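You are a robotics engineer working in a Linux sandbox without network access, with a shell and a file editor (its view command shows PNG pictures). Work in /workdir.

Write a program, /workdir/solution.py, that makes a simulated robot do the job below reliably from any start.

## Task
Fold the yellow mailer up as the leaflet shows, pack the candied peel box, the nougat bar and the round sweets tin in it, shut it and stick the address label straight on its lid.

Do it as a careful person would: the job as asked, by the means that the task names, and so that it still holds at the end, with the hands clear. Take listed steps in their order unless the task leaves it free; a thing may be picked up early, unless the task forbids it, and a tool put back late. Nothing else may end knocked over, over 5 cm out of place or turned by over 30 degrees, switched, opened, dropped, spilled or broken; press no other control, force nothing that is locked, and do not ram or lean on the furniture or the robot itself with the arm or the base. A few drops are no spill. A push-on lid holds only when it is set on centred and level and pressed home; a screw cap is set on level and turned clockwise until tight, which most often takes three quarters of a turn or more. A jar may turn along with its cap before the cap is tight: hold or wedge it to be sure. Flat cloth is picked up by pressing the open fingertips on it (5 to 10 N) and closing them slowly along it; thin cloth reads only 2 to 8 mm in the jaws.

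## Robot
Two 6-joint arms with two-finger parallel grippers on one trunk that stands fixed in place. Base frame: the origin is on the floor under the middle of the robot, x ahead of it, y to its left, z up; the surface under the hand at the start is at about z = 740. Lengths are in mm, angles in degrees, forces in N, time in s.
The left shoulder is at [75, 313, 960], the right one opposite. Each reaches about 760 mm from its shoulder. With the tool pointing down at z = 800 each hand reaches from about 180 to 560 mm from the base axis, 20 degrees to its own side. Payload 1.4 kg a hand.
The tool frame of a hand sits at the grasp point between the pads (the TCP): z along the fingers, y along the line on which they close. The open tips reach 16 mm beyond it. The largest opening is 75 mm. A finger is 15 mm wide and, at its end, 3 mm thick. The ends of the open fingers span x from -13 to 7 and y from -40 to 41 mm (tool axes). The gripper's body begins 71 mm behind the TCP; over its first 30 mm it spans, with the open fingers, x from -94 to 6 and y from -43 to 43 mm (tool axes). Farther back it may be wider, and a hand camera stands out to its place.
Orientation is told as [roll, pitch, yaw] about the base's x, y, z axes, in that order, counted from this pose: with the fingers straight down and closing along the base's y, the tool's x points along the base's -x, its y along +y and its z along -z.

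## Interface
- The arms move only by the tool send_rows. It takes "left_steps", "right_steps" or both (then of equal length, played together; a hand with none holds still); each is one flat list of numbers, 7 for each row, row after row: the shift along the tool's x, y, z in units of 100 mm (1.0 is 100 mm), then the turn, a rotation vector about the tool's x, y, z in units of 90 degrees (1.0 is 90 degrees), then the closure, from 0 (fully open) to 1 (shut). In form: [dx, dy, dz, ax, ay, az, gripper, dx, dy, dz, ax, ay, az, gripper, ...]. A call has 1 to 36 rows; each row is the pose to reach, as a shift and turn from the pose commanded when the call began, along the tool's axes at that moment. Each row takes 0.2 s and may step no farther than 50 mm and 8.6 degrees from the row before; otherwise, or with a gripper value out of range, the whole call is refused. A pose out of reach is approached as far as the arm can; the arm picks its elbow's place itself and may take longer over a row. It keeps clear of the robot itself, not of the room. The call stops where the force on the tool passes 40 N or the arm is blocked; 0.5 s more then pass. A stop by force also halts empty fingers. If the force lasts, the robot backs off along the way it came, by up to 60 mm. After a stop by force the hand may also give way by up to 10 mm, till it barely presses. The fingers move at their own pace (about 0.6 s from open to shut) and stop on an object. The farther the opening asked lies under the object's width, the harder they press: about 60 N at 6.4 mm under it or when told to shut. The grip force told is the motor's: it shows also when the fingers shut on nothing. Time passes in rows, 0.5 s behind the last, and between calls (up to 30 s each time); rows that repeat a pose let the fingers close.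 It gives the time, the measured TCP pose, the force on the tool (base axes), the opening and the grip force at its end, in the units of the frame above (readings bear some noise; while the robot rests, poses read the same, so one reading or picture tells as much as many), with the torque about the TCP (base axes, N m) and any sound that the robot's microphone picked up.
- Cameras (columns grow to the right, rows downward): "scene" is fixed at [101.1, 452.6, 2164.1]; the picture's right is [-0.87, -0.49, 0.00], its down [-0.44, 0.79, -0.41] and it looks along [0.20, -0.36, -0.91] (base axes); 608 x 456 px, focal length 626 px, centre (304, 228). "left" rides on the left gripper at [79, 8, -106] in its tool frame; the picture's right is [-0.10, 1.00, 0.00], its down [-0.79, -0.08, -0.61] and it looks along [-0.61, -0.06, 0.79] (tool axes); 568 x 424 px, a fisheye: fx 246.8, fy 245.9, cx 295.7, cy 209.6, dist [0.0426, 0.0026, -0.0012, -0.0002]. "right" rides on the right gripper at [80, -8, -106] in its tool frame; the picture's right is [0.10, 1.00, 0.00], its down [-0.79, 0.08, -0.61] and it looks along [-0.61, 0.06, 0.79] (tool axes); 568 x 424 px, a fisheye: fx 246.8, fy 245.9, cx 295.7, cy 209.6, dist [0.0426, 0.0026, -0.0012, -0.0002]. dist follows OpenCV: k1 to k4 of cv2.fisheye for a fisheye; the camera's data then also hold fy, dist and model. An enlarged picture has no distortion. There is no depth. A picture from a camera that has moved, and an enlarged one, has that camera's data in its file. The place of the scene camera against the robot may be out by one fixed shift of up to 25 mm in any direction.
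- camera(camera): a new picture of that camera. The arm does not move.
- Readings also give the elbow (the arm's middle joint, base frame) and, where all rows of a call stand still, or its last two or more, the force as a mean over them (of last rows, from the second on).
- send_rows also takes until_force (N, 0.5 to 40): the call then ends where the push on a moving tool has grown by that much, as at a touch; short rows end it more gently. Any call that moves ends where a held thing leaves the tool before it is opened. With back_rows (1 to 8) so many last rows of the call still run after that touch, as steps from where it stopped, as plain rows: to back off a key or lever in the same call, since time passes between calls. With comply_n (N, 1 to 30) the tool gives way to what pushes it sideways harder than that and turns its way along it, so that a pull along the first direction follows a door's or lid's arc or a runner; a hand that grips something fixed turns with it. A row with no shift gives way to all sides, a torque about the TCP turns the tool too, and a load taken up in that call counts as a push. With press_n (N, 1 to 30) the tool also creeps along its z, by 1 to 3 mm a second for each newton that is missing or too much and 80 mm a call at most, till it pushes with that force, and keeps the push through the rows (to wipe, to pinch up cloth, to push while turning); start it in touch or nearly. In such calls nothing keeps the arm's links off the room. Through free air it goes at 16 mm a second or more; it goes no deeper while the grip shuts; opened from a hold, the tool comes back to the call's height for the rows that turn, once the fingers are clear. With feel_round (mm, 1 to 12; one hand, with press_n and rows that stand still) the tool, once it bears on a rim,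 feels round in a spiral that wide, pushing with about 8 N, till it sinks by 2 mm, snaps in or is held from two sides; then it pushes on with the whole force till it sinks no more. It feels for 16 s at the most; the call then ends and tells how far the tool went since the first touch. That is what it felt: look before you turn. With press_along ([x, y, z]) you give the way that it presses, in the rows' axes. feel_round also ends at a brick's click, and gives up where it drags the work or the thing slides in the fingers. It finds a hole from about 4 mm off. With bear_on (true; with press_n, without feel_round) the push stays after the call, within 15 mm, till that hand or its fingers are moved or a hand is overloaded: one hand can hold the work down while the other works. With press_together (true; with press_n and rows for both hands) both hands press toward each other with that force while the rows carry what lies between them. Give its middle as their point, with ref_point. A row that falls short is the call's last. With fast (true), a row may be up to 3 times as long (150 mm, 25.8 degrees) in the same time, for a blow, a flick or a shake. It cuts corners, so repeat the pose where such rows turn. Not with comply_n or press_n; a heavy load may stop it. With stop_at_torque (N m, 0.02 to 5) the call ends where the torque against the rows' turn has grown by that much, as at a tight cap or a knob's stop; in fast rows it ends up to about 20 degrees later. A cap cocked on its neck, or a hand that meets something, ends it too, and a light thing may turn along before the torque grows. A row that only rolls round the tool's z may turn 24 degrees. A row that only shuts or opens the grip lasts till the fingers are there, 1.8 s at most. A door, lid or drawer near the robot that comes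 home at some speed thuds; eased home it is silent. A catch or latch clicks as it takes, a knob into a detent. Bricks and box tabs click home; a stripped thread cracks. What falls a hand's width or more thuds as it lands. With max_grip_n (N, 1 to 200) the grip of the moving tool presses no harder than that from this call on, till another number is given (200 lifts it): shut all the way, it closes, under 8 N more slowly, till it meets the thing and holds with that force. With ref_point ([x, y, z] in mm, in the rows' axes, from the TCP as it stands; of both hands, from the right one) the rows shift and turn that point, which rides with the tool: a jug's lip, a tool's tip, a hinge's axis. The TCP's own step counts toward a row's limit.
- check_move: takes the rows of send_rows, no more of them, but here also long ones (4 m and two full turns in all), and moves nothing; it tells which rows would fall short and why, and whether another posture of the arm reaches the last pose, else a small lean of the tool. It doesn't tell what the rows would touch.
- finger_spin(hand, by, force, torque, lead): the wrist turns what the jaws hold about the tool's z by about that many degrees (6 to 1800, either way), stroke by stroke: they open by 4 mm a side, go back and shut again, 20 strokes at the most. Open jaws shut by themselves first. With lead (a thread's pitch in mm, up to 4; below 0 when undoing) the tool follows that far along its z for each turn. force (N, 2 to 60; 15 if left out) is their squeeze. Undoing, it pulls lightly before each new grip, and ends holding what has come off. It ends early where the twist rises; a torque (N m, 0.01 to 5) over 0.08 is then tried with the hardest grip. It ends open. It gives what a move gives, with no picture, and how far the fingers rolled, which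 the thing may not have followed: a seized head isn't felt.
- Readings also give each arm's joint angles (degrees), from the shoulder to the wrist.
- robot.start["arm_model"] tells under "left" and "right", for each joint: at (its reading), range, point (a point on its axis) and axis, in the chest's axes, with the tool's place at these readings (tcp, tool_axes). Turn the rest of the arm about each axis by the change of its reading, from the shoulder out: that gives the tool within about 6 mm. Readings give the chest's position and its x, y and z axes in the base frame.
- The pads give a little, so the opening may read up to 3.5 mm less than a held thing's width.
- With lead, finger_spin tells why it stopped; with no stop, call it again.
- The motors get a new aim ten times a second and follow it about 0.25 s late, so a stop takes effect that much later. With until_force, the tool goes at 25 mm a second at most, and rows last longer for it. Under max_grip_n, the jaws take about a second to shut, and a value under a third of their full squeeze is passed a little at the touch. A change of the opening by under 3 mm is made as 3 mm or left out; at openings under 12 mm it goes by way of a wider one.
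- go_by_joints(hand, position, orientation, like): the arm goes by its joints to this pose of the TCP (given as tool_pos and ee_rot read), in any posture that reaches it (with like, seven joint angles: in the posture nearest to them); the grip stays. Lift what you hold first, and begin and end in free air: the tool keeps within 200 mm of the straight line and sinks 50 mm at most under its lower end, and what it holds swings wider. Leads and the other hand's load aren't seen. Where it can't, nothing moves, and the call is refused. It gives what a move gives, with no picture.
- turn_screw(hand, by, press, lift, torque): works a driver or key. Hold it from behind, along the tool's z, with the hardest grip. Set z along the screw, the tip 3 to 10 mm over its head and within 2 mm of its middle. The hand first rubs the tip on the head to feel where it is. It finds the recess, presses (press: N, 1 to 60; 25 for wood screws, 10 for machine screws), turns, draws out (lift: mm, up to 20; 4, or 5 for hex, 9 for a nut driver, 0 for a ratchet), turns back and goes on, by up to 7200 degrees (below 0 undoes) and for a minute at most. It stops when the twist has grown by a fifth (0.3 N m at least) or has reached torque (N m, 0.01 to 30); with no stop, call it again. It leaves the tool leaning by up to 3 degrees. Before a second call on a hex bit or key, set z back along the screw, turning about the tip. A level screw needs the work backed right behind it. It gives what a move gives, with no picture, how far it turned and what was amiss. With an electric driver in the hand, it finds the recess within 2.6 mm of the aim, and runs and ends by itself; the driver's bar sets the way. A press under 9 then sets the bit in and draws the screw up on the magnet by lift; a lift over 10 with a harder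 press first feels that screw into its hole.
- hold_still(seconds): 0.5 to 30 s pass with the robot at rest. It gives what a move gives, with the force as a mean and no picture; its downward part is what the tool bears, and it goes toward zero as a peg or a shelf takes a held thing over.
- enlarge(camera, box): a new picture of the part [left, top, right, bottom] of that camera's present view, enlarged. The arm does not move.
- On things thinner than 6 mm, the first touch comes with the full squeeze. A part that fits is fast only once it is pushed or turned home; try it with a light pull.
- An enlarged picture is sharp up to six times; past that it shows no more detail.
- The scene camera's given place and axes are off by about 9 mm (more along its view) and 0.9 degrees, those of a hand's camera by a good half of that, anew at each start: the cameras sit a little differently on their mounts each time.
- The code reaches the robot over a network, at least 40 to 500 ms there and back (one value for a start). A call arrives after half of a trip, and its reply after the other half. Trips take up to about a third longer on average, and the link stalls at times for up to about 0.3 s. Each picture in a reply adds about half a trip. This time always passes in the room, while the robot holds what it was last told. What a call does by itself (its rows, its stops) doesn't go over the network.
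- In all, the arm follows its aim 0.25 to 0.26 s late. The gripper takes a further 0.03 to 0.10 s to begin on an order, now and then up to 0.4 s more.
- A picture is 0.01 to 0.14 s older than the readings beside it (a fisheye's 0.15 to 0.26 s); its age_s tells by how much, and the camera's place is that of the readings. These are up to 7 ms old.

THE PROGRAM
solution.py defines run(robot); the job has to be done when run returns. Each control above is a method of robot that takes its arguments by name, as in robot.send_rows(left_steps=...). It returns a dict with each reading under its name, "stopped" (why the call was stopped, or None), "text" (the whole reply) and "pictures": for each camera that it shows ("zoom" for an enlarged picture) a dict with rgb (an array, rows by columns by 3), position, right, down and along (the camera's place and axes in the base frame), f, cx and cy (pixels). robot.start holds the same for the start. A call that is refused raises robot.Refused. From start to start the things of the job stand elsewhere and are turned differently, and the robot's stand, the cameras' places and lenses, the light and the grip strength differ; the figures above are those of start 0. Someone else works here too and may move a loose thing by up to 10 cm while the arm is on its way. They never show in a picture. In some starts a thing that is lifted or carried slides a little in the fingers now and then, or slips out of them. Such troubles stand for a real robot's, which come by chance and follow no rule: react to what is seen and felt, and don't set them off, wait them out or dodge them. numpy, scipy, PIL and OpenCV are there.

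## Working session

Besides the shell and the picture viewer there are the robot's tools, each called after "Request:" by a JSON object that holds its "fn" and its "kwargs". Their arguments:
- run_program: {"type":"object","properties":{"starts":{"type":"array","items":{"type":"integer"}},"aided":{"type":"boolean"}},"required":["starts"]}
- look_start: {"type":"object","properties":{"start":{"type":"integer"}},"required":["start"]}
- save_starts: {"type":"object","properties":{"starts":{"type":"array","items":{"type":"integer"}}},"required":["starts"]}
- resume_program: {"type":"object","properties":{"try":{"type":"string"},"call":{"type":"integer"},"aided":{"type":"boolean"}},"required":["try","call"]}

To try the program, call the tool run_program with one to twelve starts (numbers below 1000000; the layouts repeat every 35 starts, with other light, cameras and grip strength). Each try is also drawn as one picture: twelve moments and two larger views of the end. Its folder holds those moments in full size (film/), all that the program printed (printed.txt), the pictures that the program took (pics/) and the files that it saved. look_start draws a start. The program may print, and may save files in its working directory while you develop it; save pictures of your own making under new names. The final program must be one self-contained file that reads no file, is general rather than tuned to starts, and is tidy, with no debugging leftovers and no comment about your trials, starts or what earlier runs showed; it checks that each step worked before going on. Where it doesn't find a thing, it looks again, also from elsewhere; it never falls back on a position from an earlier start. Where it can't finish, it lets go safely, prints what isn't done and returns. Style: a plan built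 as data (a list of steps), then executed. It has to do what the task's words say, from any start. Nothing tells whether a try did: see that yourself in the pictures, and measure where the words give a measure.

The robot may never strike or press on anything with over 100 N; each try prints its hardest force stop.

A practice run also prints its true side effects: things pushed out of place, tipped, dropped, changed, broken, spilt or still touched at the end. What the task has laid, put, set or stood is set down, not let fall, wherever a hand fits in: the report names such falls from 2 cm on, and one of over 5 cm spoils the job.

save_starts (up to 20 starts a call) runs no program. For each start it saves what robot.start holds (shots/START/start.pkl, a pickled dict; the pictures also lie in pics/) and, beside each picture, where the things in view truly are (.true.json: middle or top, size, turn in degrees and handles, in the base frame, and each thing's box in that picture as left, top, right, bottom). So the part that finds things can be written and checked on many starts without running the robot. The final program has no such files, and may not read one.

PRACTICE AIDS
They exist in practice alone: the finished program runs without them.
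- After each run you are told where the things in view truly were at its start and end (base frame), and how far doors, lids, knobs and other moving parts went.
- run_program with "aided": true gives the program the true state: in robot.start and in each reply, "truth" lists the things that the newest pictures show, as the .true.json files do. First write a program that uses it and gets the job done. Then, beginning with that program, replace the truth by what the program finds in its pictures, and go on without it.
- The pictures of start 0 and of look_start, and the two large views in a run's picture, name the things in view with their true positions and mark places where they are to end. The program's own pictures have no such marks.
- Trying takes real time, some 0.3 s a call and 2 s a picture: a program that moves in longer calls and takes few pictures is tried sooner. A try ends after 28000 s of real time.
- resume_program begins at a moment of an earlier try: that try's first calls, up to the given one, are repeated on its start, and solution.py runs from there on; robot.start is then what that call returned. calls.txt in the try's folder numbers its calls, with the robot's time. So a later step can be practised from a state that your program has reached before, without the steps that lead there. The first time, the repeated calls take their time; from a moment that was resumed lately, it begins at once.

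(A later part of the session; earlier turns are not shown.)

```bash
cd /workdir; cat dev/fold.py
```

```text
from mailer import *
from harness import note, log, note_thing, note_sight, save

HAND = {1: 'right', -1: 'left'}
UP = np.array([0, 0, 1.])


def see(rig, **guesses):
    """Look at the mailer. For each crease that has moved, give the angle that it should have, and how far off that may be."""
    state = rig.mailer.state
    angles = {name: state.get(name, 0) if angle is None else angle for name, (angle, _) in guesses.items()}
    for lost in (False, True, True):
        state.update(angles)
        if lost:
            locate(rig, 115, {})
        before = rig.mailer.pose
        share = locate(rig, 20, {name: span for name, (_, span) in guesses.items()})
        rig.box = rig.mailer.pose
        note_sight(rig, guesses, share)
        if share > 0.3 and distance(before, rig.box)[0] < 24:
            return state
    raise Trouble('the mailer is not to be seen')


def placed(rig, ways):
    """Waypoints given in the mailer's frame, in the base frame."""
    ways = [w if isinstance(w, Way) else Way(w) for w in ways]
    return [w._replace(pose=rig.box @ w.pose, force=rig.box[:3, :3] @ np.array(w.force, float)) for w in ways]


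def go(rig, side, ways, speed=70, settle=0, **options):
    rig.move(speed, settle, options, **{HAND[side]: placed(rig, ways)})


def raised(T, height):
    return rigid(p=[0, 0, height]) @ T


def moved(T, u=0., v=0., z=0.):
    return rigid(p=[u, v, z]) @ T


def travel(rig, side, poses, gap):
    rig.reach(220, 45, {'max_grip_n': 40}, **{HAND[side]: [Way(P, gap=gap) for P in rig.route(HAND[side], *(rig.box @ T for T in poses))]})


def fly(rig, side, pose, gap, height=60, within=1.5, out=0, via=()):
    """Go through free air to a pose in the mailer's frame, coming in from `height` above it and `out` to the side."""
    travel(rig, side, [*via, moved(pose, side * out, 0, height)], gap)
    rig.reach(110, within, **{HAND[side]: rig.box @ pose})


def leave(rig, side, height=70, out=30):
    arm = rig.arm[HAND[side]]
    rig.move(120, **{arm.hand: [arm.goal, rigid(p=rig.box[:3, 0] * side * out + UP * height) @ arm.goal]})


def park(rig, *sides):
    rig.move(250, **{HAND[side]: rig.route(HAND[side], park_pose(HAND[side])) for side in sides})


def room(rig, side, poses):
    return min(rig.arm[HAND[side]].margin(rig.box @ T) for T in poses)


def hold_base(rig, side, force=22):
    """Press the base on the table with both fingertips."""
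    arm = rig.arm[HAND[side]]
    arm.point = np.array([6, 0, 16.])
    at = lambda z: hand_pose([side * 50, 4, z], [side, 0, 0], side * 35, -7, arm.point)
    fly(rig, side, at(22), 30, 70, 2.5, 0, [moved(at(22), side * 130, -15, 90)])
    go(rig, side, [at(1), Way(at(1), -force * UP)], 30)


def let_go_base(rig, side):
    T = inv(rig.box) @ rig.arm[HAND[side]].goal
    go(rig, side, [T, moved(T, 0, 0, 15), moved(T, side * 40, -5, 90), moved(T, side * 170, -15, 110)], 120)


def hold_flap(rig, side, v=0, force=24):
    """Press the flat side wall on the table, clear of all that the front and back walls sweep."""
    rig.arm[HAND[side]].point = TIP
    at = lambda z: aim([side * 155, v, z], side, 28)
    fly(rig, side, at(28), 0, within=2.5)
    go(rig, side, [at(3), Way(at(3), -force * UP)], 30)


def slide(rig, path, at, push):
    """Slide the mailer through these poses between the shut fingers of both hands. `at(side, off, z)` is a hand's pose `off` the
    mailer and `z` higher, and `push(side)` its push."""
    both = lambda ways: {hand: placed(rig, ways(side)) for side, hand in HAND.items()}
    for arm in rig.arm.values():
        arm.point = TIP
    rig.reach(220, 45, **{hand: [Way(P, gap=0) for P in rig.route(hand, rig.box @ at(side, 9, 90))] for side, hand in HAND.items()})
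    rig.reach(110, 2.5, **both(lambda side: [at(side, 7, 18)]))
    rig.move(28, 1, **both(lambda side: [at(side, 7, 0), Way(at(side, 7, 0), push(side) * UP), Way(at(side, 0, 0), push(side))]))
    note(rig, 'pressed')
    paths = {}
    for side, hand in HAND.items():
        poses = [T @ at(side, 0, 0) for T in (rig.box, between(rig.box, path[0], 0.2), *path)]
        ahead = np.diff([T[:3, 3] for T in poses], axis=0)
        paths[hand] = [Way(T, (T @ inv(at(side, 0, 0)))[:3, :3] @ push(side) + (0.3 - 0.3 * push(side)[2]) * d / max(np.linalg.norm(d), 2))
                       for T, d in zip(poses[1:], ahead)]
    rig.move(45, 2, **paths)
    rig.box = rig.mailer.pose = path[-1]
    note(rig, 'lag')
    rig.move(1, 3, **both(lambda side: [Way(at(side, 0, 0.8), push(side) * [0.4, 0.4, 0])]))
    note(rig, 'slid')
    rig.move(90, **both(lambda side: [at(side, 5, 1), at(side, 12, 40), at(side, 12, 100)]))
    park(rig, 1, -1)


def slide_blank(rig, target, far):
    """Slide the flat blank by two of its inner corners, so that no part of it gets farther from the robot than `far`."""
    path = [between(rig.box, target, t) for t in (0.25, 0.5, 0.75, 1)]
    path = [moved(T, min(far - apply(T, BLANK)[:, 0].max(), 0)) for T in path]
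    corner = lambda way: lambda side, off, z: hand_pose([side * (143.5 + off), way * side * (57.5 + off), z], [side, 0, 0])
    way = max((1, -1), key=lambda way: min(12, *(rig.arm[HAND[side]].margin(T @ corner(way)(side, 9, z)) for side in HAND for z in (0, 90)
                                                 for T in (rig.box, target))) - way * untwist(inv(rig.box) @ target)[5] / 100)
    slide(rig, path, corner(way), lambda side: np.array([-side * 2.2, -way * side * 1.2, -3]))


def peel(rig, mirrors, pivot, out, straight, squeeze, weight, top):
    """Raise a flat flap: one fingertip holds the card at the crease, the other finger's pad takes the flap's edge along. The places are
    given for the mailer's right half, and `mirrors` tells which halves will do. The hand does it that can lean farthest."""
    def pose(mirror, lean, z=CARD):
        way, edge = np.array([mirror * out[0], out[1], 0.]), np.array([mirror * straight[0], straight[1], 0.])
        inner = np.array([0, -(OPEN / 2 + 1.2) * np.sign(np.cross(-UP, edge) @ way), 16])
        return hand_pose([mirror * pivot[0], pivot[1], z], edge, *(-lean * way[:2]), inner), inner, way
    spare = {(lean, s, m): room(rig, s, [pose(m, -2)[0], pose(m, lean)[0]])
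             for s in HAND for m in mirrors if s == m or len(mirrors) == 1 for lean in range(20, top + 1, 5)}
    top, side, mirror = max(spare, key=lambda how: how[0] + 100 * min(spare[how] - 7, 0) + spare[how] / 100 + 6 * how[1] * how[2])
    arm, at = rig.arm[HAND[side]], lambda lean, z=CARD: pose(mirror, lean, z)[0]
    _, inner, way = pose(mirror, 0)
    push = -weight * UP - 2 * way
    arm.point = inner * [1, 0.4, 1]
    travel(rig, side, [moved(at(5, 90), *-35 * way), moved(at(0, 45), *-20 * way)], OPEN)
    rig.reach(90, 1, **{arm.hand: rig.box @ at(-2, 22)})
    go(rig, side, [Way(at(-2), -2 * UP), Way(at(-2), -0.7 * weight * UP)], 30, 1)
    note(rig, 'down', [arm.hand])
    go(rig, side, [Way(at(-2), push, 0)], 30, 4, max_grip_n=squeeze)
    arm.point = inner
    note(rig, 'shut', [arm.hand])
    top = top if arm.width > 58 else 10
    go(rig, side, [Way(at(lean), push) for lean in np.linspace(0, top, 6)], 45, 2 if top > 45 else 25)
    held = arm.width > 58
    note(rig, f'top {top}', [arm.hand])
    go(rig, side, [Way(at(top), push, OPEN)], 40, 2)
    go(rig, side, [at(top, 5), at(top - 3, 30), at(max(top - 15, 20), 80)], 120)
    park(rig, side)
    return held


def polar(angle, r):
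    return r * np.cos(np.radians(angle)), r * np.sin(np.radians(angle))


def back_wall_pose(side, angle):
    """The shut fingers behind the lid: at first under its far corner, and once it is upright with their tips on its face."""
    along = np.interp(angle, [15, 50, 90, 130, 145], [178, 164, 146, 118, 102])
    behind = np.interp(angle, [15, 50, 90, 130], [40, 31, 7, 6])
    (a, b), (c, d) = polar(angle, along), polar(angle - 90, behind)
    return aim([side * np.interp(angle, [15, 35], [50, 38]), 54 + a + c + np.interp(angle, [15, 75], [17, 0]), b + d + 1.4], side,
               np.interp(angle, [15, 35, 100, 160], [42, 50, 50, 35]), np.interp(angle, [30, 75], [-30, 0]), np.interp(angle, [110, 160], [0, 50]))


def fold_back_wall(rig, side, top=147):
    arm = rig.arm[HAND[side]]
    arm.point = TIP
    at = lambda u, z: aim([side * u, 251, z], side, 40, -30)
    way = lambda a: Way(back_wall_pose(side, a), (0, *polar(a + 90, 1.5)))
    fly(rig, side, at(86, 9), 0, 110, 2.5)
    go(rig, side, [at(60, 8)], 50); note(rig, 'under', [arm.hand])
    go(rig, side, [way(a) for a in (20, 28, 35, 50, 60, 70, 80, 90, 100, 110, 120, 130, 138, top)], 80, 2); note(rig, 'top')
    rig.wait(25); note(rig, 'dwelt')
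    back = [back_wall_pose(side, a) for a in (138, 125, 110, 95)]
    go(rig, side, back + [aim([side * 60, 85, 150], side, 50), aim([side * 175, 100, 170], side, 50)], 110); note(rig, 'off')


def front_wall_way(side, angle):
    """The outer finger's pad on the front wall's edge, and from upright on its tip on the wall's face."""
    v, z = np.array([np.interp(angle, [8, 20, 40, 60, 90, 120, 150, 170], row) for row in
                     ([-126, -122, -110, -90, -57, -27, -5, 2], [2.5, 13, 35, 51, 56, 52, 32, 12])])
    gap = np.interp(angle, [110, 150], [36, 14])
    return Way(hand_pose([-side * 35, v, z], [side, 0, 0], side * 28, np.interp(angle, [0, 90], [-18, -12]), [6, side * gap / 2, 16]), gap=gap)


def fold_front_wall(rig, side, start, top=145):
    arm = rig.arm[HAND[side]]
    arm.point = np.array([6, side * 18, 16.])
    first = front_wall_way(side, start)
    fly(rig, side, rigid(p=[0, -14, 0]) @ raised(first.pose, max(6 - apply(first.pose, arm.point)[2], 0)), first.gap, 70, 2)
    note(rig, 'beside', [arm.hand])
    go(rig, side, [front_wall_way(side, a)._replace(force=(0, *polar(90 - a, 2.5)) if a > 45 else (0, 2, 1.5)) for a in (start, 40, 60, 90, 120, top) if a >= start], 50, 2); note(rig, 'top')
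    rig.wait(25); note(rig, 'dwelt')
    go(rig, side, [front_wall_way(side, a) for a in (120, 90)] + [rigid(p=[0, -25, 30]) @ front_wall_way(side, 90).pose], 90); note(rig, 'off')
    leave(rig, side, 50, 60)


def push_away(rig, x):
    """Push the blank away from the robot by the raised ends of its side walls."""
    at = lambda side, v, z: hand_pose([side * 224, v, z], [side, 0, 0])
    far = x - rig.box[0, 3]
    for hand in HANDS:
        rig.arm[hand].point = TIP
    rig.reach(220, 45, **{hand: [Way(P, gap=0) for P in rig.route(hand, rig.box @ at(side, -64, 90))] for side, hand in HAND.items()})
    rig.reach(110, 1.5, **{hand: rig.box @ at(side, -64, 7) for side, hand in HAND.items()})
    rig.move(50, 2, **{hand: placed(rig, [at(side, far - 53, 7)]) for side, hand in HAND.items()})
    rig.move(120, **{hand: placed(rig, [at(side, far - 62, 12), at(side, far - 66, 110)]) for side, hand in HAND.items()})
    rig.mailer.state['x'] = x
    rig.box = rig.mailer.pose


def ear_pose(side, end, wall, angle, off=0.):
    """The shut fingertips on the outer face of an ear that stands at this angle to its wall."""
    (c, s), (a, b) = polar(wall, 1), polar(angle, 1)
    up, inward, out = np.array([0, end * c, s]), np.array([0, -end * s, c]), np.array([side, 0, 0])
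    height, radius = np.interp(angle, [100, 150], [26, 18]), np.interp(angle, [0, 50, 110, 150], [36, 33, 33, 35])
    tip = [side * 84.9, end * 54, 1.4] + height * up + radius * (a * out + b * inward) + (6.5 + off) * (b * out - a * inward)
    turn = np.interp(angle, [0, 30, 60, 90, 120, 150], [0, 0, -12, -25, -35, -42] if end > 0 else [-5, -9, -14, -18, -18, -18])
    return aim(tip, side, 50 - off / 2, turn)


def bend(rig, side, pose, axis, angles, force):
    """Sweep a flap round its crease. The push turns with the flap, and is made up for what the fingertip lags. Tells whether it got there."""
    arm, size = rig.arm[HAND[side]], np.linalg.norm(force)
    ahead = lambda angle: rot(axis, angle) @ force / np.linalg.norm(force)
    for first, last in zip(angles, angles[1:]):
        part, way = np.linspace(first, last, 3), rig.box[:3, :3] @ ahead(last)
        for _ in range(4):
            go(rig, side, [Way(pose(a), size * ahead(a)) for a in part], 60, 2)
            lag = arm.lag @ way
            note(rig, f'bend {last} F {size:.1f}', [arm.hand])
            if abs(lag) > 6:
                size = np.clip(size + 0.7 * lag / (way @ arm.softness @ way), 1.5, 9)
            if lag < 6:
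                break
            part = part[-1:]
    return lag < 12


def fold_ear(rig, side, end, top=158):
    """Sweep an ear round with the shut fingers, far enough for it to stay square to its wall."""
    arm = rig.arm[HAND[side]]
    arm.point = TIP
    wall = rig.mailer.state['B' if end > 0 else 'F']
    at = lambda angle, off=0.: ear_pose(side, end, wall + np.interp(angle, [0, 60, 130], [3, 3, -7]), angle, off)
    fly(rig, side, moved(at(0, 14), side * 28, 0, 30), 0, 60, 4)
    rig.reach(90, 2.5, **{arm.hand: rig.box @ at(0, 14)})
    swept = bend(rig, side, at, (0, 0, -side * end), (0, 40, 80, 120, top), (0, -1.6 * end, 0))
    rig.wait(2)
    go(rig, side, [at(a) for a in (140, 120, 100, 80)] + [aim([side * 125, end * 5, 50], side, 50, -15), aim([side * 175, 0, 85], side, 50, -5)], 110); note(rig, 'ear off', [arm.hand])
    return swept


def set_upright(rig, side):
    """Push the back and front walls upright again, after their ears have drawn them outward."""
    arm, state = rig.arm[HAND[side]], rig.mailer.state
    arm.point = TIP
    back = lambda u, v: aim([side * u, v, 100], side, 50, np.interp(v, [62, 130], [4, -16]))
    front = lambda v: hand_pose([side * 55, v, 55], [side, 0, 0], side * 28, -14)
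    far = 86 + 100 / np.tan(np.radians(state['B']))
    go(rig, side, [back(205, 40), back(190, far), back(160, far)], 140)
    go(rig, side, [back(66, far), Way(back(66, far - 20), (0, -1, 0)), Way(back(66, 57), (0, -1, 0))], 70, 3); note(rig, 'B upright', [arm.hand])
    go(rig, side, [back(66, 95), back(175, 100), back(205, 90), back(205, -20)], 120); note(rig, 'off', [arm.hand])
    far = -80 - 55 / np.tan(np.radians(state['F']))
    fly(rig, side, front(far), 0, 45, 6, 90)
    go(rig, side, [Way(front(far + 15), (0, 1, 0)), Way(front(-56), (0, 1, 0))], 70, 3); note(rig, 'F upright', [arm.hand])
    go(rig, side, [front(-85), moved(front(-90), side * 60, 0, 45), moved(front(-60), side * 160, 0, 45)], 120); note(rig, 'off', [arm.hand])


ROLL_PATH = [(247, 7, 20, 0), (235, 7, 20, 0), (225, 24, 28, 0), (201, 53, 40, 0), (169, 91, 45, 20), (122, 113, 48, 60), (85, 113, 48, 75), (62, 107, 48, 75),
             (46, 96, 42, 74), (39, 75, 30, 67), (44, 52, 15, 55), (56, 36, 5, 39), (70, 29, 0, 23)]


def roll_way(side, u, z, lean, gap):
    return Way(hand_pose([side * u, -4, z], [0, -1, 0], side * lean, np.interp(u, [120, 220], [-30, -20]), [0, side * gap / 2, 16]), gap=gap)


def roll_side(rig, side):
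    """Raise a side wall, roll its inner wall over the ears and pinch the tabs into their slots."""
    arm = rig.arm[HAND[side]]
    arm.point = TIP
    ways = [roll_way(side, *p) for p in ROLL_PATH]
    fly(rig, side, ways[0].pose, 0, 70, 1.5)
    steps = np.diff(np.array(ROLL_PATH)[:, :2], axis=0)
    ways = [way._replace(force=1.2 * np.array([side * d[0], 0, d[1]]) / np.linalg.norm(d)) for way, d in zip(ways[1:], steps)]
    for part in (ways[:5], ways[5:7], ways[7:9], ways[9:11], ways[11:]):
        go(rig, side, part, 60, 1); note(rig, 'roll', [arm.hand])




PALM = np.array([6, 0, -60.])


def wall_pose(side, z, lean=0.):
    """The jaws astride a side wall, with the edge of the palm at this height; `lean` swings the fingertips outward."""
    return hand_pose([side * 84.5, -41, z], [0, -1, 0], -side * lean, -27, PALM)


def press_wall(rig, side, force, gap=None, rows=0, lean=0., **options):
    go(rig, side, [Way(wall_pose(side, 77, lean), -force * UP, gap)], 30, rows, **options)
    note(rig, f'press {force:.0f} {gap} {lean}', [HAND[side]])


def lock_wall(rig, side):
    """Press the rolled wall's top with the palm, while the jaws guide its tabs over their slots; tells whether they clicked."""
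    clicks, arm = rig.clicks, rig.arm[HAND[side]]
    arm.point = PALM
    go(rig, side, [Way(wall_pose(side, 88), gap=15), Way(wall_pose(side, 77), -3 * UP)], 30)
    for wanted, play in ((31, 0.8), (33, 0.4), (34, 1.2), (34, 0.7)):
        press_wall(rig, side, 3, 0, 8, max_grip_n=20)
        tight = arm.width
        press_wall(rig, side, 3, 14, 1)
        press_wall(rig, side, 3, tight + play, 4)
        press_wall(rig, side, 20)
        force = wanted - 2
        for gap in [tight + play] * 4 + [13, 13, tight, tight, 13, 13, 0, 0, 13, 13]:
            if rig.clicks == clicks:
                press_wall(rig, side, force, gap, 5)
                force = np.clip(force + 0.6 * (wanted - np.linalg.norm(rig.reply[arm.hand + '_force'])), wanted - 6, wanted + 3)
        if rig.clicks > clicks:
            press_wall(rig, side, force, 13, 25)
        press_wall(rig, side, 3)
        if rig.clicks > clicks:
            return True
    return False


def drag(rig, side, target):
    """From astride a locked side wall: grip it and slide the box to this pose."""
    go(rig, side, [Way(wall_pose(side, 76), gap=0)], 30, 5, max_grip_n=20)
    rig.box = rig.mailer.pose = target
    rig.reach(60, 3, **{HAND[side]: rig.box @ wall_pose(side, 76)})


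def let_go_wall(rig, side):
    go(rig, side, [wall_pose(side, 77)], 30)
    go(rig, side, [Way(wall_pose(side, 78), gap=34)], 30, 2)
    go(rig, side, [wall_pose(side, 110), moved(wall_pose(side, 165), 0, -15)], 110)
```

```bash
cd /workdir; cat dev/goods.py dev/label.py; cat dev/ed.py lg.sh ll.sh; cat /tmp/sol_full.py
```

```text
from lid import *
from things import *

LIKE = 0.58        # the likeness from which on a thing counts as seen


def swung(hand, angle, reach=0., lean=0.):
    """The parking pose, turned outward round the shoulder."""
    shoulder = np.array([60, -300 * SIDE[hand], 0])
    T = hand_pose(apply(park_pose(hand), TIP) + [reach, 0, 20] - shoulder, [-1, 0, 0], -lean)
    return rigid(rot(UP, -SIDE[hand] * angle), shoulder) @ T


def around(middle, half, z):
    return [(middle[0] + a * half, middle[1] + b * half, z) for a in (-1, 1) for b in (-1, 1)]


def look_closely(rig, thing, pose):
    return fit_thing(rig.zoom(around(pose[:2, 3], max(np.abs(thing.patches[0][1]).max(), 75) + 15, pose[2, 3])), thing, pose)


def find(rig, thing, side):
    """The pose of a thing's top on this side of the table. Where it isn't seen, the arm there moves out of the way, and at last looks itself."""
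    hand, middle = HAND[side], (430, -350 * side)
    for camera, pose in [('scene', swung(hand, 35)), ('scene', swung(hand, -65)), (hand, swung(hand, -30, 70, 15)), (hand, swung(hand, 10, 70, 15))]:
        rig.move(250, 3, **{hand: rig.route(hand, pose)})
        view = rig.zoom(around(middle, 260, TABLE), 0) if camera == 'scene' else rig.look(hand)
        pose, likeness = fit_thing(view, thing, spot(view, thing, middle, 350))
        if camera == 'scene' and likeness > LIKE - 0.15:
            pose, likeness = look_closely(rig, thing, pose)
        note_thing(rig, f'find {camera}', thing, pose, likeness)
        if likeness > LIKE:
            return pose
    raise Trouble(f'the {thing.name} is not to be seen')


# How a thing is packed: its width in the jaws, the turns at which they fit on it, how far from its middle they take it, and where
# its foot goes in the mailer.
Good = namedtuple('Good', 'thing width turns ahead place')
SWEETS_TIN = Good(TIN, 53, range(0, 360, 15), 0, flat_pose(35, -5, -90, CARD + 3) @ rigid(rot([1, 0, 0], 8)))
PEEL_BOX = Good(PEEL, 50, (0, 180), 7, flat_pose(-28, 2, -90, CARD) @ rigid(rot([1, 0, 0], -2)))
NOUGAT_BAR = Good(NOUGAT, 34, (0, 180), 0, flat_pose(3, -5, 180, CARD + 17))


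def holding_pose(good, z=0.):
    """The hand on a thing that is `z` above where it stands; it leans so that its fingers go into the mailer."""
    return hand_pose([good.ahead, 0, 6.5 + z], [1, 0, 0], 28)


def beside_mailer(good):
    """Where the hand passes on its way to and from the open mailer, clear of the lid's wing."""
    T = good.place @ holding_pose(good)
    return moved(T, *(np.array([-215, -20, 115]) - apply(T, TIP)))


def in_mailer(rig, pose):
    return bool(np.all(np.abs(apply(inv(rig.mailer.pose), pose[:3, 3])[:2]) < [66, 42]))


def holds(rig, good):
    return abs(rig.arm['left'].width - good.width + 1) < 5


def pick_up(rig, good, pose):
    """Look at a thing from above, feel for what it stands on, and lift it; tells whether the jaws have it."""
    arm, thing, gap = rig.arm['left'], good.thing, min(good.width + 22, OPEN)
    foot = lambda turn: pose @ flat_pose(0, 0, turn, -thing.depth)

    def spare(turn):
        poses = [foot(turn) @ holding_pose(good, z) for z in (0, 100)]
        free = min(min(arm.margin(T), clearance(T, gap, rig.mailer.pose, (-140, -56, 0), (140, 60, 245))) for T in poses)
        return min(free, 22) - 4 * foot(turn)[0, 0]
    turn = max(good.turns, key=spare)
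    rig.box, arm.point = foot(turn), TIP
    fly(rig, -1, holding_pose(good, 60), gap, 40, 3)
    rig.wait(0.5)
    view, yaw = rig.look('left'), int(untwist(pose)[5])
    pose, likeness = fit_thing(view, thing, spot(view, thing, pose[:2, 3], 90, range(yaw - 12, yaw + 13, 6)), 6)
    note_thing(rig, 'hover', thing, pose, likeness)
    if likeness > LIKE:
        rig.box = foot(turn)
        rig.reach(70, 1.5, left=[rig.box @ holding_pose(good, z) for z in (40, 24)])
        go(rig, -1, [Way(holding_pose(good, -4), -3 * UP)], 30, 3)
        height = apply(inv(rig.box), arm.tip)[2] - 3
        note(rig, 'down', ['left'])
        if height < 13:
            rig.box = raised(rig.box, height)
            go(rig, -1, [holding_pose(good)], 30, 2)
            go(rig, -1, [Way(holding_pose(good), gap=0)], 30, 6, max_grip_n=5)
            note(rig, 'shut', ['left'])
            if not holds(rig, good):
                go(rig, -1, [Way(holding_pose(good), gap=OPEN)], 30, 3)
    go(rig, -1, [holding_pose(good, 30), holding_pose(good, 100)], 80)
    return arm.gap == 0 and holds(rig, good)


def put_in(rig, good):
    """Carry a thing over the mailer's wall, set it down inside and let go."""
    arm = rig.arm['left']
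    at = lambda z, v=0.: moved(good.place @ holding_pose(good), 0, v, z)
    high = 98 - good.place[2, 3]
    rig.box = rig.mailer.pose
    rig.move(160, left=rig.route('left', rig.box @ beside_mailer(good)))
    if holds(rig, good):
        see(rig)
        rig.reach(110, 1.5, left=[rig.box @ T for T in (at(high + 8, -12), at(high - 8, -3))])
        note(rig, 'over', ['left'])
        if holds(rig, good):
            go(rig, -1, [at(14)], 55, 1)
            go(rig, -1, [Way(at(-1), -2 * UP)], 25, 3)
            note(rig, 'set', ['left'])
            sunk = np.clip((inv(rig.box) @ arm.pose - at(0))[2, 3], -4, 20)
            go(rig, -1, [at(sunk)], 25)
            go(rig, -1, [Way(at(sunk), gap=good.width + 7)], 25, 4)
            note(rig, 'open', ['left'])
            go(rig, -1, [at(30 + sunk)], 35)
        go(rig, -1, [at(high - 8, -3), at(high + 8, -12), beside_mailer(good)], 110)
    go(rig, -1, [Way(beside_mailer(good), gap=OPEN)])


def pack(rig, good):
    pose = find(rig, good.thing, -1)
    if in_mailer(rig, pose):
        return True
    if not pick_up(rig, good, pose):
        return False
    put_in(rig, good)
    park(rig, -1)
    see(rig)
    thing = lying_on(good.thing, CARD_COLOUR)
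    view = rig.zoom(around(rig.box[:2, 3], 100, TABLE + 20))
    pose, likeness = fit_thing(view, thing, spot(view, thing._replace(top=good.place[2, 3] + thing.depth), rig.box[:2, 3], 100))
    note_thing(rig, 'packed', thing, pose, likeness)
    return likeness > LIKE - 0.15 and in_mailer(rig, pose)
from goods import *

FEEDER = np.array([(-60, -16, -75), (60, 102, -1)])       # its corners, from the label
LABEL_PLACE = flat_pose(20, 2.7, 0, 75.7)                 # on the shut mailer
Grip = namedtuple('Grip', 'side turn camera taking laying')    # how the jaws lie on the label, and their pitch for taking and laying it


def label_way(grip, pitch, v, z, gap=0):
    """The jaws astride the label's near end, with the tip of the lower finger's pad at this place."""
    R = rot([1, 0, 0], -pitch) @ rot([0, 0, 1], grip.turn)
    return Way(tool_pose([0, v, z] + R @ [0, 0, gap / 2], R @ [0, 1, 0], R @ [grip.camera, 0, 0]), gap=gap)


def taking_ways(grip, pitch):
    """Look, get the lower pad under the overhanging end, bend the end up till it lies on the pad, shut, lift."""
    c, s = polar(pitch, 1)
    wide = max(30, (10 * s + 7) / c)
    at = lambda bent, off: (-20 - polar(bent, 20)[0] + 10 * c + off * s, polar(bent, 20)[1] - 10 * s + off * c)
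    under = at(0, -6)
    return [label_way(grip, pitch, *place) for place in [
        (-56, 14, wide), (-48, under[1], wide), (*under, wide), (*at(0, 1), wide), (*at(pitch / 3, 1), wide), (*at(pitch * 2 / 3, 1), wide * 2 / 3),
        (*at(pitch, 0), 14), at(pitch, 0), (-20, 35), (-20, 90)]]


def laying_ways(grip, pitch, free=70.):
    """Hover, touch the far end down and sink, leaving the label a little slack; then open and draw the fingers out."""
    reach, rise = polar(pitch, free)
    sinking = [(40 - free + short * (free - reach) + slack, height * rise)
               for height, short, slack in ((1, 1, -1), (0.85, 0.69, -1), (0.69, 0.47, 0), (0.42, 0.28, 1.5))]
    v, z = sinking[-1]
    return [label_way(grip, pitch, *at) for at in [(39 - reach, rise + 16), *sinking, (v, z - 2, 14), (v - 20, z, 14), (v - 26, z + 14, 14)]]


def choose_grip(rig, label, yaws):
    """The flattest and straightest way for a hand both to take the label and to lay it, and by which of `yaws` to turn the mailer for that."""
    def flattest(grip, ways, pitches, frame, block):
        def cost(pitch):
            poses = [(frame @ way.pose, way.gap) for way in ways(grip, pitch)]
            spare = min(min(rig.arm[HAND[grip.side]].margin(T) - 11, clearance(T, gap, frame, *block) - 4) for T, gap in poses[:2] + poses[-3:])
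            return max(pitch, 36 + pitch / 4) + 8 * max(-spare, 0)
        return min((cost(pitch), pitch) for pitch in pitches)
    choices = []
    for grip in (Grip(side, turn, camera, 0, 0) for side, camera in ((1, 1), (1, -1), (-1, -1)) for turn in range(-60, 61, 15)):
        taking = flattest(grip, taking_ways, range(24, 73, 6), label, FEEDER)
        for yaw in yaws if taking[0] < 250 else ():
            place = rig.mailer.pose @ flat_pose(0, yaw * 0.7, yaw, 0) @ LABEL_PLACE
            laying = flattest(grip, laying_ways, range(30, 67, 6), place, ((-110, -58, -76), (70, 54, 0)))
            choices.append((taking[0] + laying[0] + grip.turn ** 2 / 100 + 15 * bool(yaw) + yaw / 10,
                            grip._replace(taking=taking[1], laying=laying[1]), yaw))
    if not choices:
        raise Trouble('no hand reaches the label')
    return min(choices)


def turn_mailer(rig, target):
    slide(rig, [between(rig.box, target, t) for t in (0.5, 1)], lambda side, off, z: aim([side * (92 + 1.5 * off), 0, 35 + 0.7 * z], side, 35, -10 - 10 * side),
          lambda side: np.array([-side * 4., 0, 0]))


def take_label(rig, grip, label):
    """Tells whether the label was where it had been seen."""
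    arm, ways = rig.arm[HAND[grip.side]], taking_ways(grip, grip.taking)
    rig.box, arm.point = label, TIP
    fly(rig, grip.side, ways[0].pose, ways[0].gap, 60, 2)
    rig.wait(0.5)
    view = rig.look(arm.hand)
    rig.box, share = fit_outline(view, whiteness(view, label[:3, 3]), label, LABEL.patches[1][1], [8, 8, 5, 0, 0, 3], (12, 6, 3, 2))
    note_thing(rig, f'hand {untwist(inv(label) @ rig.box)}', LABEL, rig.box, share)
    if share < 0.45:
        leave(rig, grip.side, 60, 0)
        return False
    rig.reach(40, 1, **{arm.hand: rig.box @ ways[1].pose})
    go(rig, grip.side, ways[2:3], 20, 2); note(rig, 'under', [arm.hand])
    go(rig, grip.side, ways[3:7], 20, 2); note(rig, 'bent', [arm.hand])
    go(rig, grip.side, ways[7:8], 20, 6, max_grip_n=20); note(rig, 'shut', [arm.hand])
    go(rig, grip.side, ways[8:], 35); note(rig, 'lifted', [arm.hand])
    return True


def label_in_hand(rig, grip):
    """How the far end of the label that hangs over its place is shifted and turned from where it should be; None if it isn't there."""
    end = rigid(p=[0, 37, 13])
    hanging = rig.box @ end @ rigid(rot([1, 0, 0], -grip.laying - 3)) @ rigid(p=[0, -40, 0])
    view = rig.zoom(around(hanging[:2, 3], 70, hanging[2, 3]))
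    pose, share = fit_outline(view, whiteness(view, hanging[:3, 3]), hanging, LABEL.patches[1][1], [6, 6, 2, 4, 1.5, 8], (14, 7, 3, 2))
    seen = inv(rig.box) @ pose @ rigid(p=[0, 40, 0])
    off = flat_pose(*seen[:2, 3], np.degrees(np.arctan2(seen[1, 0], seen[0, 0])), end[2, 3]) @ inv(end)
    note_thing(rig, f'hanging {untwist(off)}', LABEL, pose, share)
    return off if share > 0.4 else None


def lay_label(rig, grip):
    side, ways = grip.side, laying_ways(grip, grip.laying)
    at, beside = lambda z: presser_pose(-side, 0, 22, z), presser_pose(-side, -side * 110, 45, 50)
    rig.box = rig.mailer.pose @ LABEL_PLACE
    rig.arm[HAND[-side]].point = TIP
    fly(rig, side, ways[0].pose, 0, 28, 1)
    off = label_in_hand(rig, grip)
    if off is not None:
        ways = [way._replace(pose=inv(off) @ way.pose) for way in ways]
        rig.reach(40, 1, **{HAND[side]: rig.box @ ways[0].pose})
        label_in_hand(rig, grip)
    go(rig, side, ways[1:5], 25, 3); note(rig, 'laid', [HAND[side]])
    fly(rig, -side, at(14), 0, 4, 2, 25, [beside])
    go(rig, -side, [at(0), Way(at(0), -6 * UP)], 30, 3); note(rig, 'held')
    go(rig, side, ways[5:6], 25, 3)
    go(rig, side, ways[6:], 25, 2); note(rig, 'off', [HAND[side]])
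    go(rig, -side, [at(0), at(15), beside], 80)
    park(rig, -side)
    go(rig, side, [raised(ways[0].pose, 15)], 80)
    park(rig, side)


def stick_label(rig):
    label = find(rig, LABEL, 1)
    park(rig, 1)
    see_lid(rig, 90, 3)
    cost, grip, yaw = choose_grip(rig, label, (0, 15, 28))
    log('grip', cost, grip, yaw)
    if yaw:
        turn_mailer(rig, rig.box @ flat_pose(0, yaw * 0.7, yaw, 0))
        see_lid(rig, 90, 3)
        cost, grip, yaw = choose_grip(rig, label, (0,))
        log('grip', cost, grip, yaw)
    if not take_label(rig, grip, label):
        return False
    lay_label(rig, grip)
    return True


def press_label(rig):
    see_lid(rig, 90, 3)
    place = rig.box @ LABEL_PLACE
    label, likeness = look_closely(rig, lying_on(LABEL, CARD_COLOUR), place)
    note_thing(rig, f'stuck {untwist(inv(place) @ label)}', LABEL, label, likeness)
    rig.box = label
    at = lambda v, z: presser_pose(-1, 0, v, z)
    fly(rig, -1, at(30, 14), 0, 40, 2)
    for v in (30, 10, -10, -30):
        go(rig, -1, [at(v, 14)], 50, 1)
        go(rig, -1, [at(v, 0), Way(at(v, 0), -6 * UP)], 30, 4); note(rig, f'press {v}', ['left'])
        go(rig, -1, [at(v, 0), at(v, 14)], 50)
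    leave(rig, -1, 50, 60)
    park(rig, -1)
    rig.look('scene')
    return True
def edit(p,*pairs):
    p='/workdir/dev/'+p; s=open(p).read()
    for a,b in pairs:
        if isinstance(a,tuple):
            i=s.index(a[0]); j=s.index(a[1],i+1) if a[1] else len(s); s=s[:i]+b+s[j:]
        else:
            assert s.count(a)==1,(p,a,s.count(a)); s=s.replace(a,b)
    open(p,'w').write(s)
# usage: lg.sh start [from-pattern] ; newest run of that start
f=$(ls -d /workdir/runs/*_start$1 | tail -1)/log.txt
sed -n "/${2:-.}/,/${3:-NEVER}/p" $f | grep -v '^  File\|^    [a-z~^]\|^Trace' | sed 's/,t0//g; s/tuck flap/tk/; s/the force on the //; s/passed its limit//' | cut -c1-${W:-190}
# lid-stage log: sh ll.sh <folder> [from]
sed -n "/${2:-.}/,\$p" runs/$1/log.txt | sed -e 's/[lr][fb]e=[0-9.]* *//g' -e 's/[lr][IOT]=[0-9.]* //g' -e 's/[BF]=[0-9.]* //g' -e 's/ flap//' | grep -v "bend [2-9]" | cut -c1-${W:-170}
import sys; sys.path.insert(0,'/workdir/dev')
from steps import *
from harness import execute
def run(robot):
    execute(robot,Rig,PLAN)
```

```bash
cd /workdir; grep -h "out of reach\|short" runs/06[5-9]*/log.txt | cut -c1-420 | sort | uniq | head -14; cat dev/dryall.py | head -40
```

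```text
   !100 send_rows None ["left hand out of reach, approached as far as the arm can: row 3 (row 3: the arm would meet the robot's body; short by 7.0 mm and 2.0 degrees)"]
   !181 send_rows None ["left hand out of reach, approached as far as the arm can: row 1 (row 1: the arm would meet the robot's body; short by 5.0 mm and 1.0 degrees)"]
   !182 send_rows None ["left hand out of reach, approached as far as the arm can: row 1 (row 1: the arm would meet the robot's body; short by 30.0 mm and 6.0 degrees)"]
   !184 send_rows None ["left hand out of reach, approached as far as the arm can: row 1 (row 1: the arm would meet the robot's body; short by 33.0 mm and 7.0 degrees)"]
   !212 send_rows None ["left hand out of reach, approached as far as the arm can: row 1 (row 1: the arm can't take that pose from this posture; short by 0.0 mm and 4.0 degrees)"]
   !98 send_rows None ["left hand out of reach, approached as far as the arm can: row 6 (row 6: the arm would meet the robot's body; short by 4.0 mm and 1.0 degrees)"]
   !98 send_rows None ["right hand out of reach, approached as far as the arm can: row 5 (row 5: the arm would meet the robot's body; short by 4.0 mm and 1.0 degrees)"]
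   !99 send_rows None ["left hand out of reach, approached as far as the arm can: row 1 (row 1: the arm would meet the robot's body; short by 4.0 mm and 0.0 degrees)"]
   !99 send_rows None ["right hand out of reach, approached as far as the arm can: row 1 (row 1: the arm would meet the robot's body; short by 9.0 mm and 1.0 degrees)"]
"""Dev only: dry-plays the whole plan on true layouts. usage: dryall.py first last starts..."""
import sys; sys.path.insert(0,'/workdir/dev')
from dry import *
import harness
harness.note_thing = harness.note_sight = lambda *a, **k: None
import lid; lid.printed_lid=lambda v,s:s
import fold, goods, label, steps, things
from stats import truth
def play(n, first=1, last=99, show=False):
    T=truth(n); P=lambda name,z: flat_pose(*T[name]['centre'][:2],T[name]['yaw'],TABLE+z)
    m=T['yellow mailer']; r=Dry(*m['centre'][:2],m['yaw'],quiet=True,near=3)
    W={g.name:P(g.name,g.top) for g in (things.TIN,things.PEEL,things.NOUGAT,things.LABEL)}; W['board']=flat_pose(*T['candied peel box']['centre'][:2],T['round sweets tin']['yaw'],TABLE+9)
    r.blocks={'feeder':(W['address label']@rigid(p=[0,43,-38]),[60,59,37]),'board':(W['board']@rigid(p=[0,0,-4.5]),[75,120,4.5])}
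    def find(rig,thing,side):
        rig.move(250,3,**{fold.HAND[side]:rig.route(fold.HAND[side],goods.swung(fold.HAND[side],35))}); return W[thing.name]
    def locate(rig,*s): return 1
    for mod in (fold,goods,label,steps):
        mod.find=find; mod.locate=locate; mod.spot=lambda v,t,mid,*a: W[t.name] if np.linalg.norm(W[t.name][:2,3]-mid)<5 else flat_pose(*mid,0); mod.fit_thing=lambda v,t,p,*a:(p,1.); mod.holds=lambda *a:True
        mod.fit_outline=lambda v,i,T,*a:(T,1.); mod.whiteness=lambda *a:None
    peel=fold.peel; steps.peel=lambda *a:(peel(*a),True)[1]; label.log=lambda *a: out.append(' '.join(map(str,a)))
    r.look=r.zoom=lambda *a:None; real=r.play; out=[]
    def quick(rows,settle,options):
        r.clicks += any(x[-1].force[2] < -26 for x in rows.values())
        for h in rows: r.arm[h].goal,r.arm[h].force,r.arm[h].gap=rows[h][-1]; r.arm[h].q=arm_joints(h,r.arm[h].goal)
    for k,(what,step,*args) in list(enumerate(steps.PLAN))[1:last+1]:
        def wrapped(*a):
            (real if k>=first else quick)(*a)
            for arm in r.arm.values(): arm.width=70
        r.play=wrapped; r.quiet=not(show and k>=first)
        step(r,*args)
        bad=' '.join(f'{key}={v:.0f}@{w}' for key,(v,w) in sorted(r.worst.items()) if v<(8 if key!='table' else 2) and not(key=='board' and 'pick' in w))
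        if bad: out.append(f'[{k}] {bad}')
        r.worst={}
    print(n,round(r.left-r.right),f'{r.time:.0f}s',' | '.join(out))
if __name__=='__main__':
    for n in sys.argv[3:]: play(int(n.rstrip('s')),int(sys.argv[1]),int(sys.argv[2]),n.endswith('s'))
```

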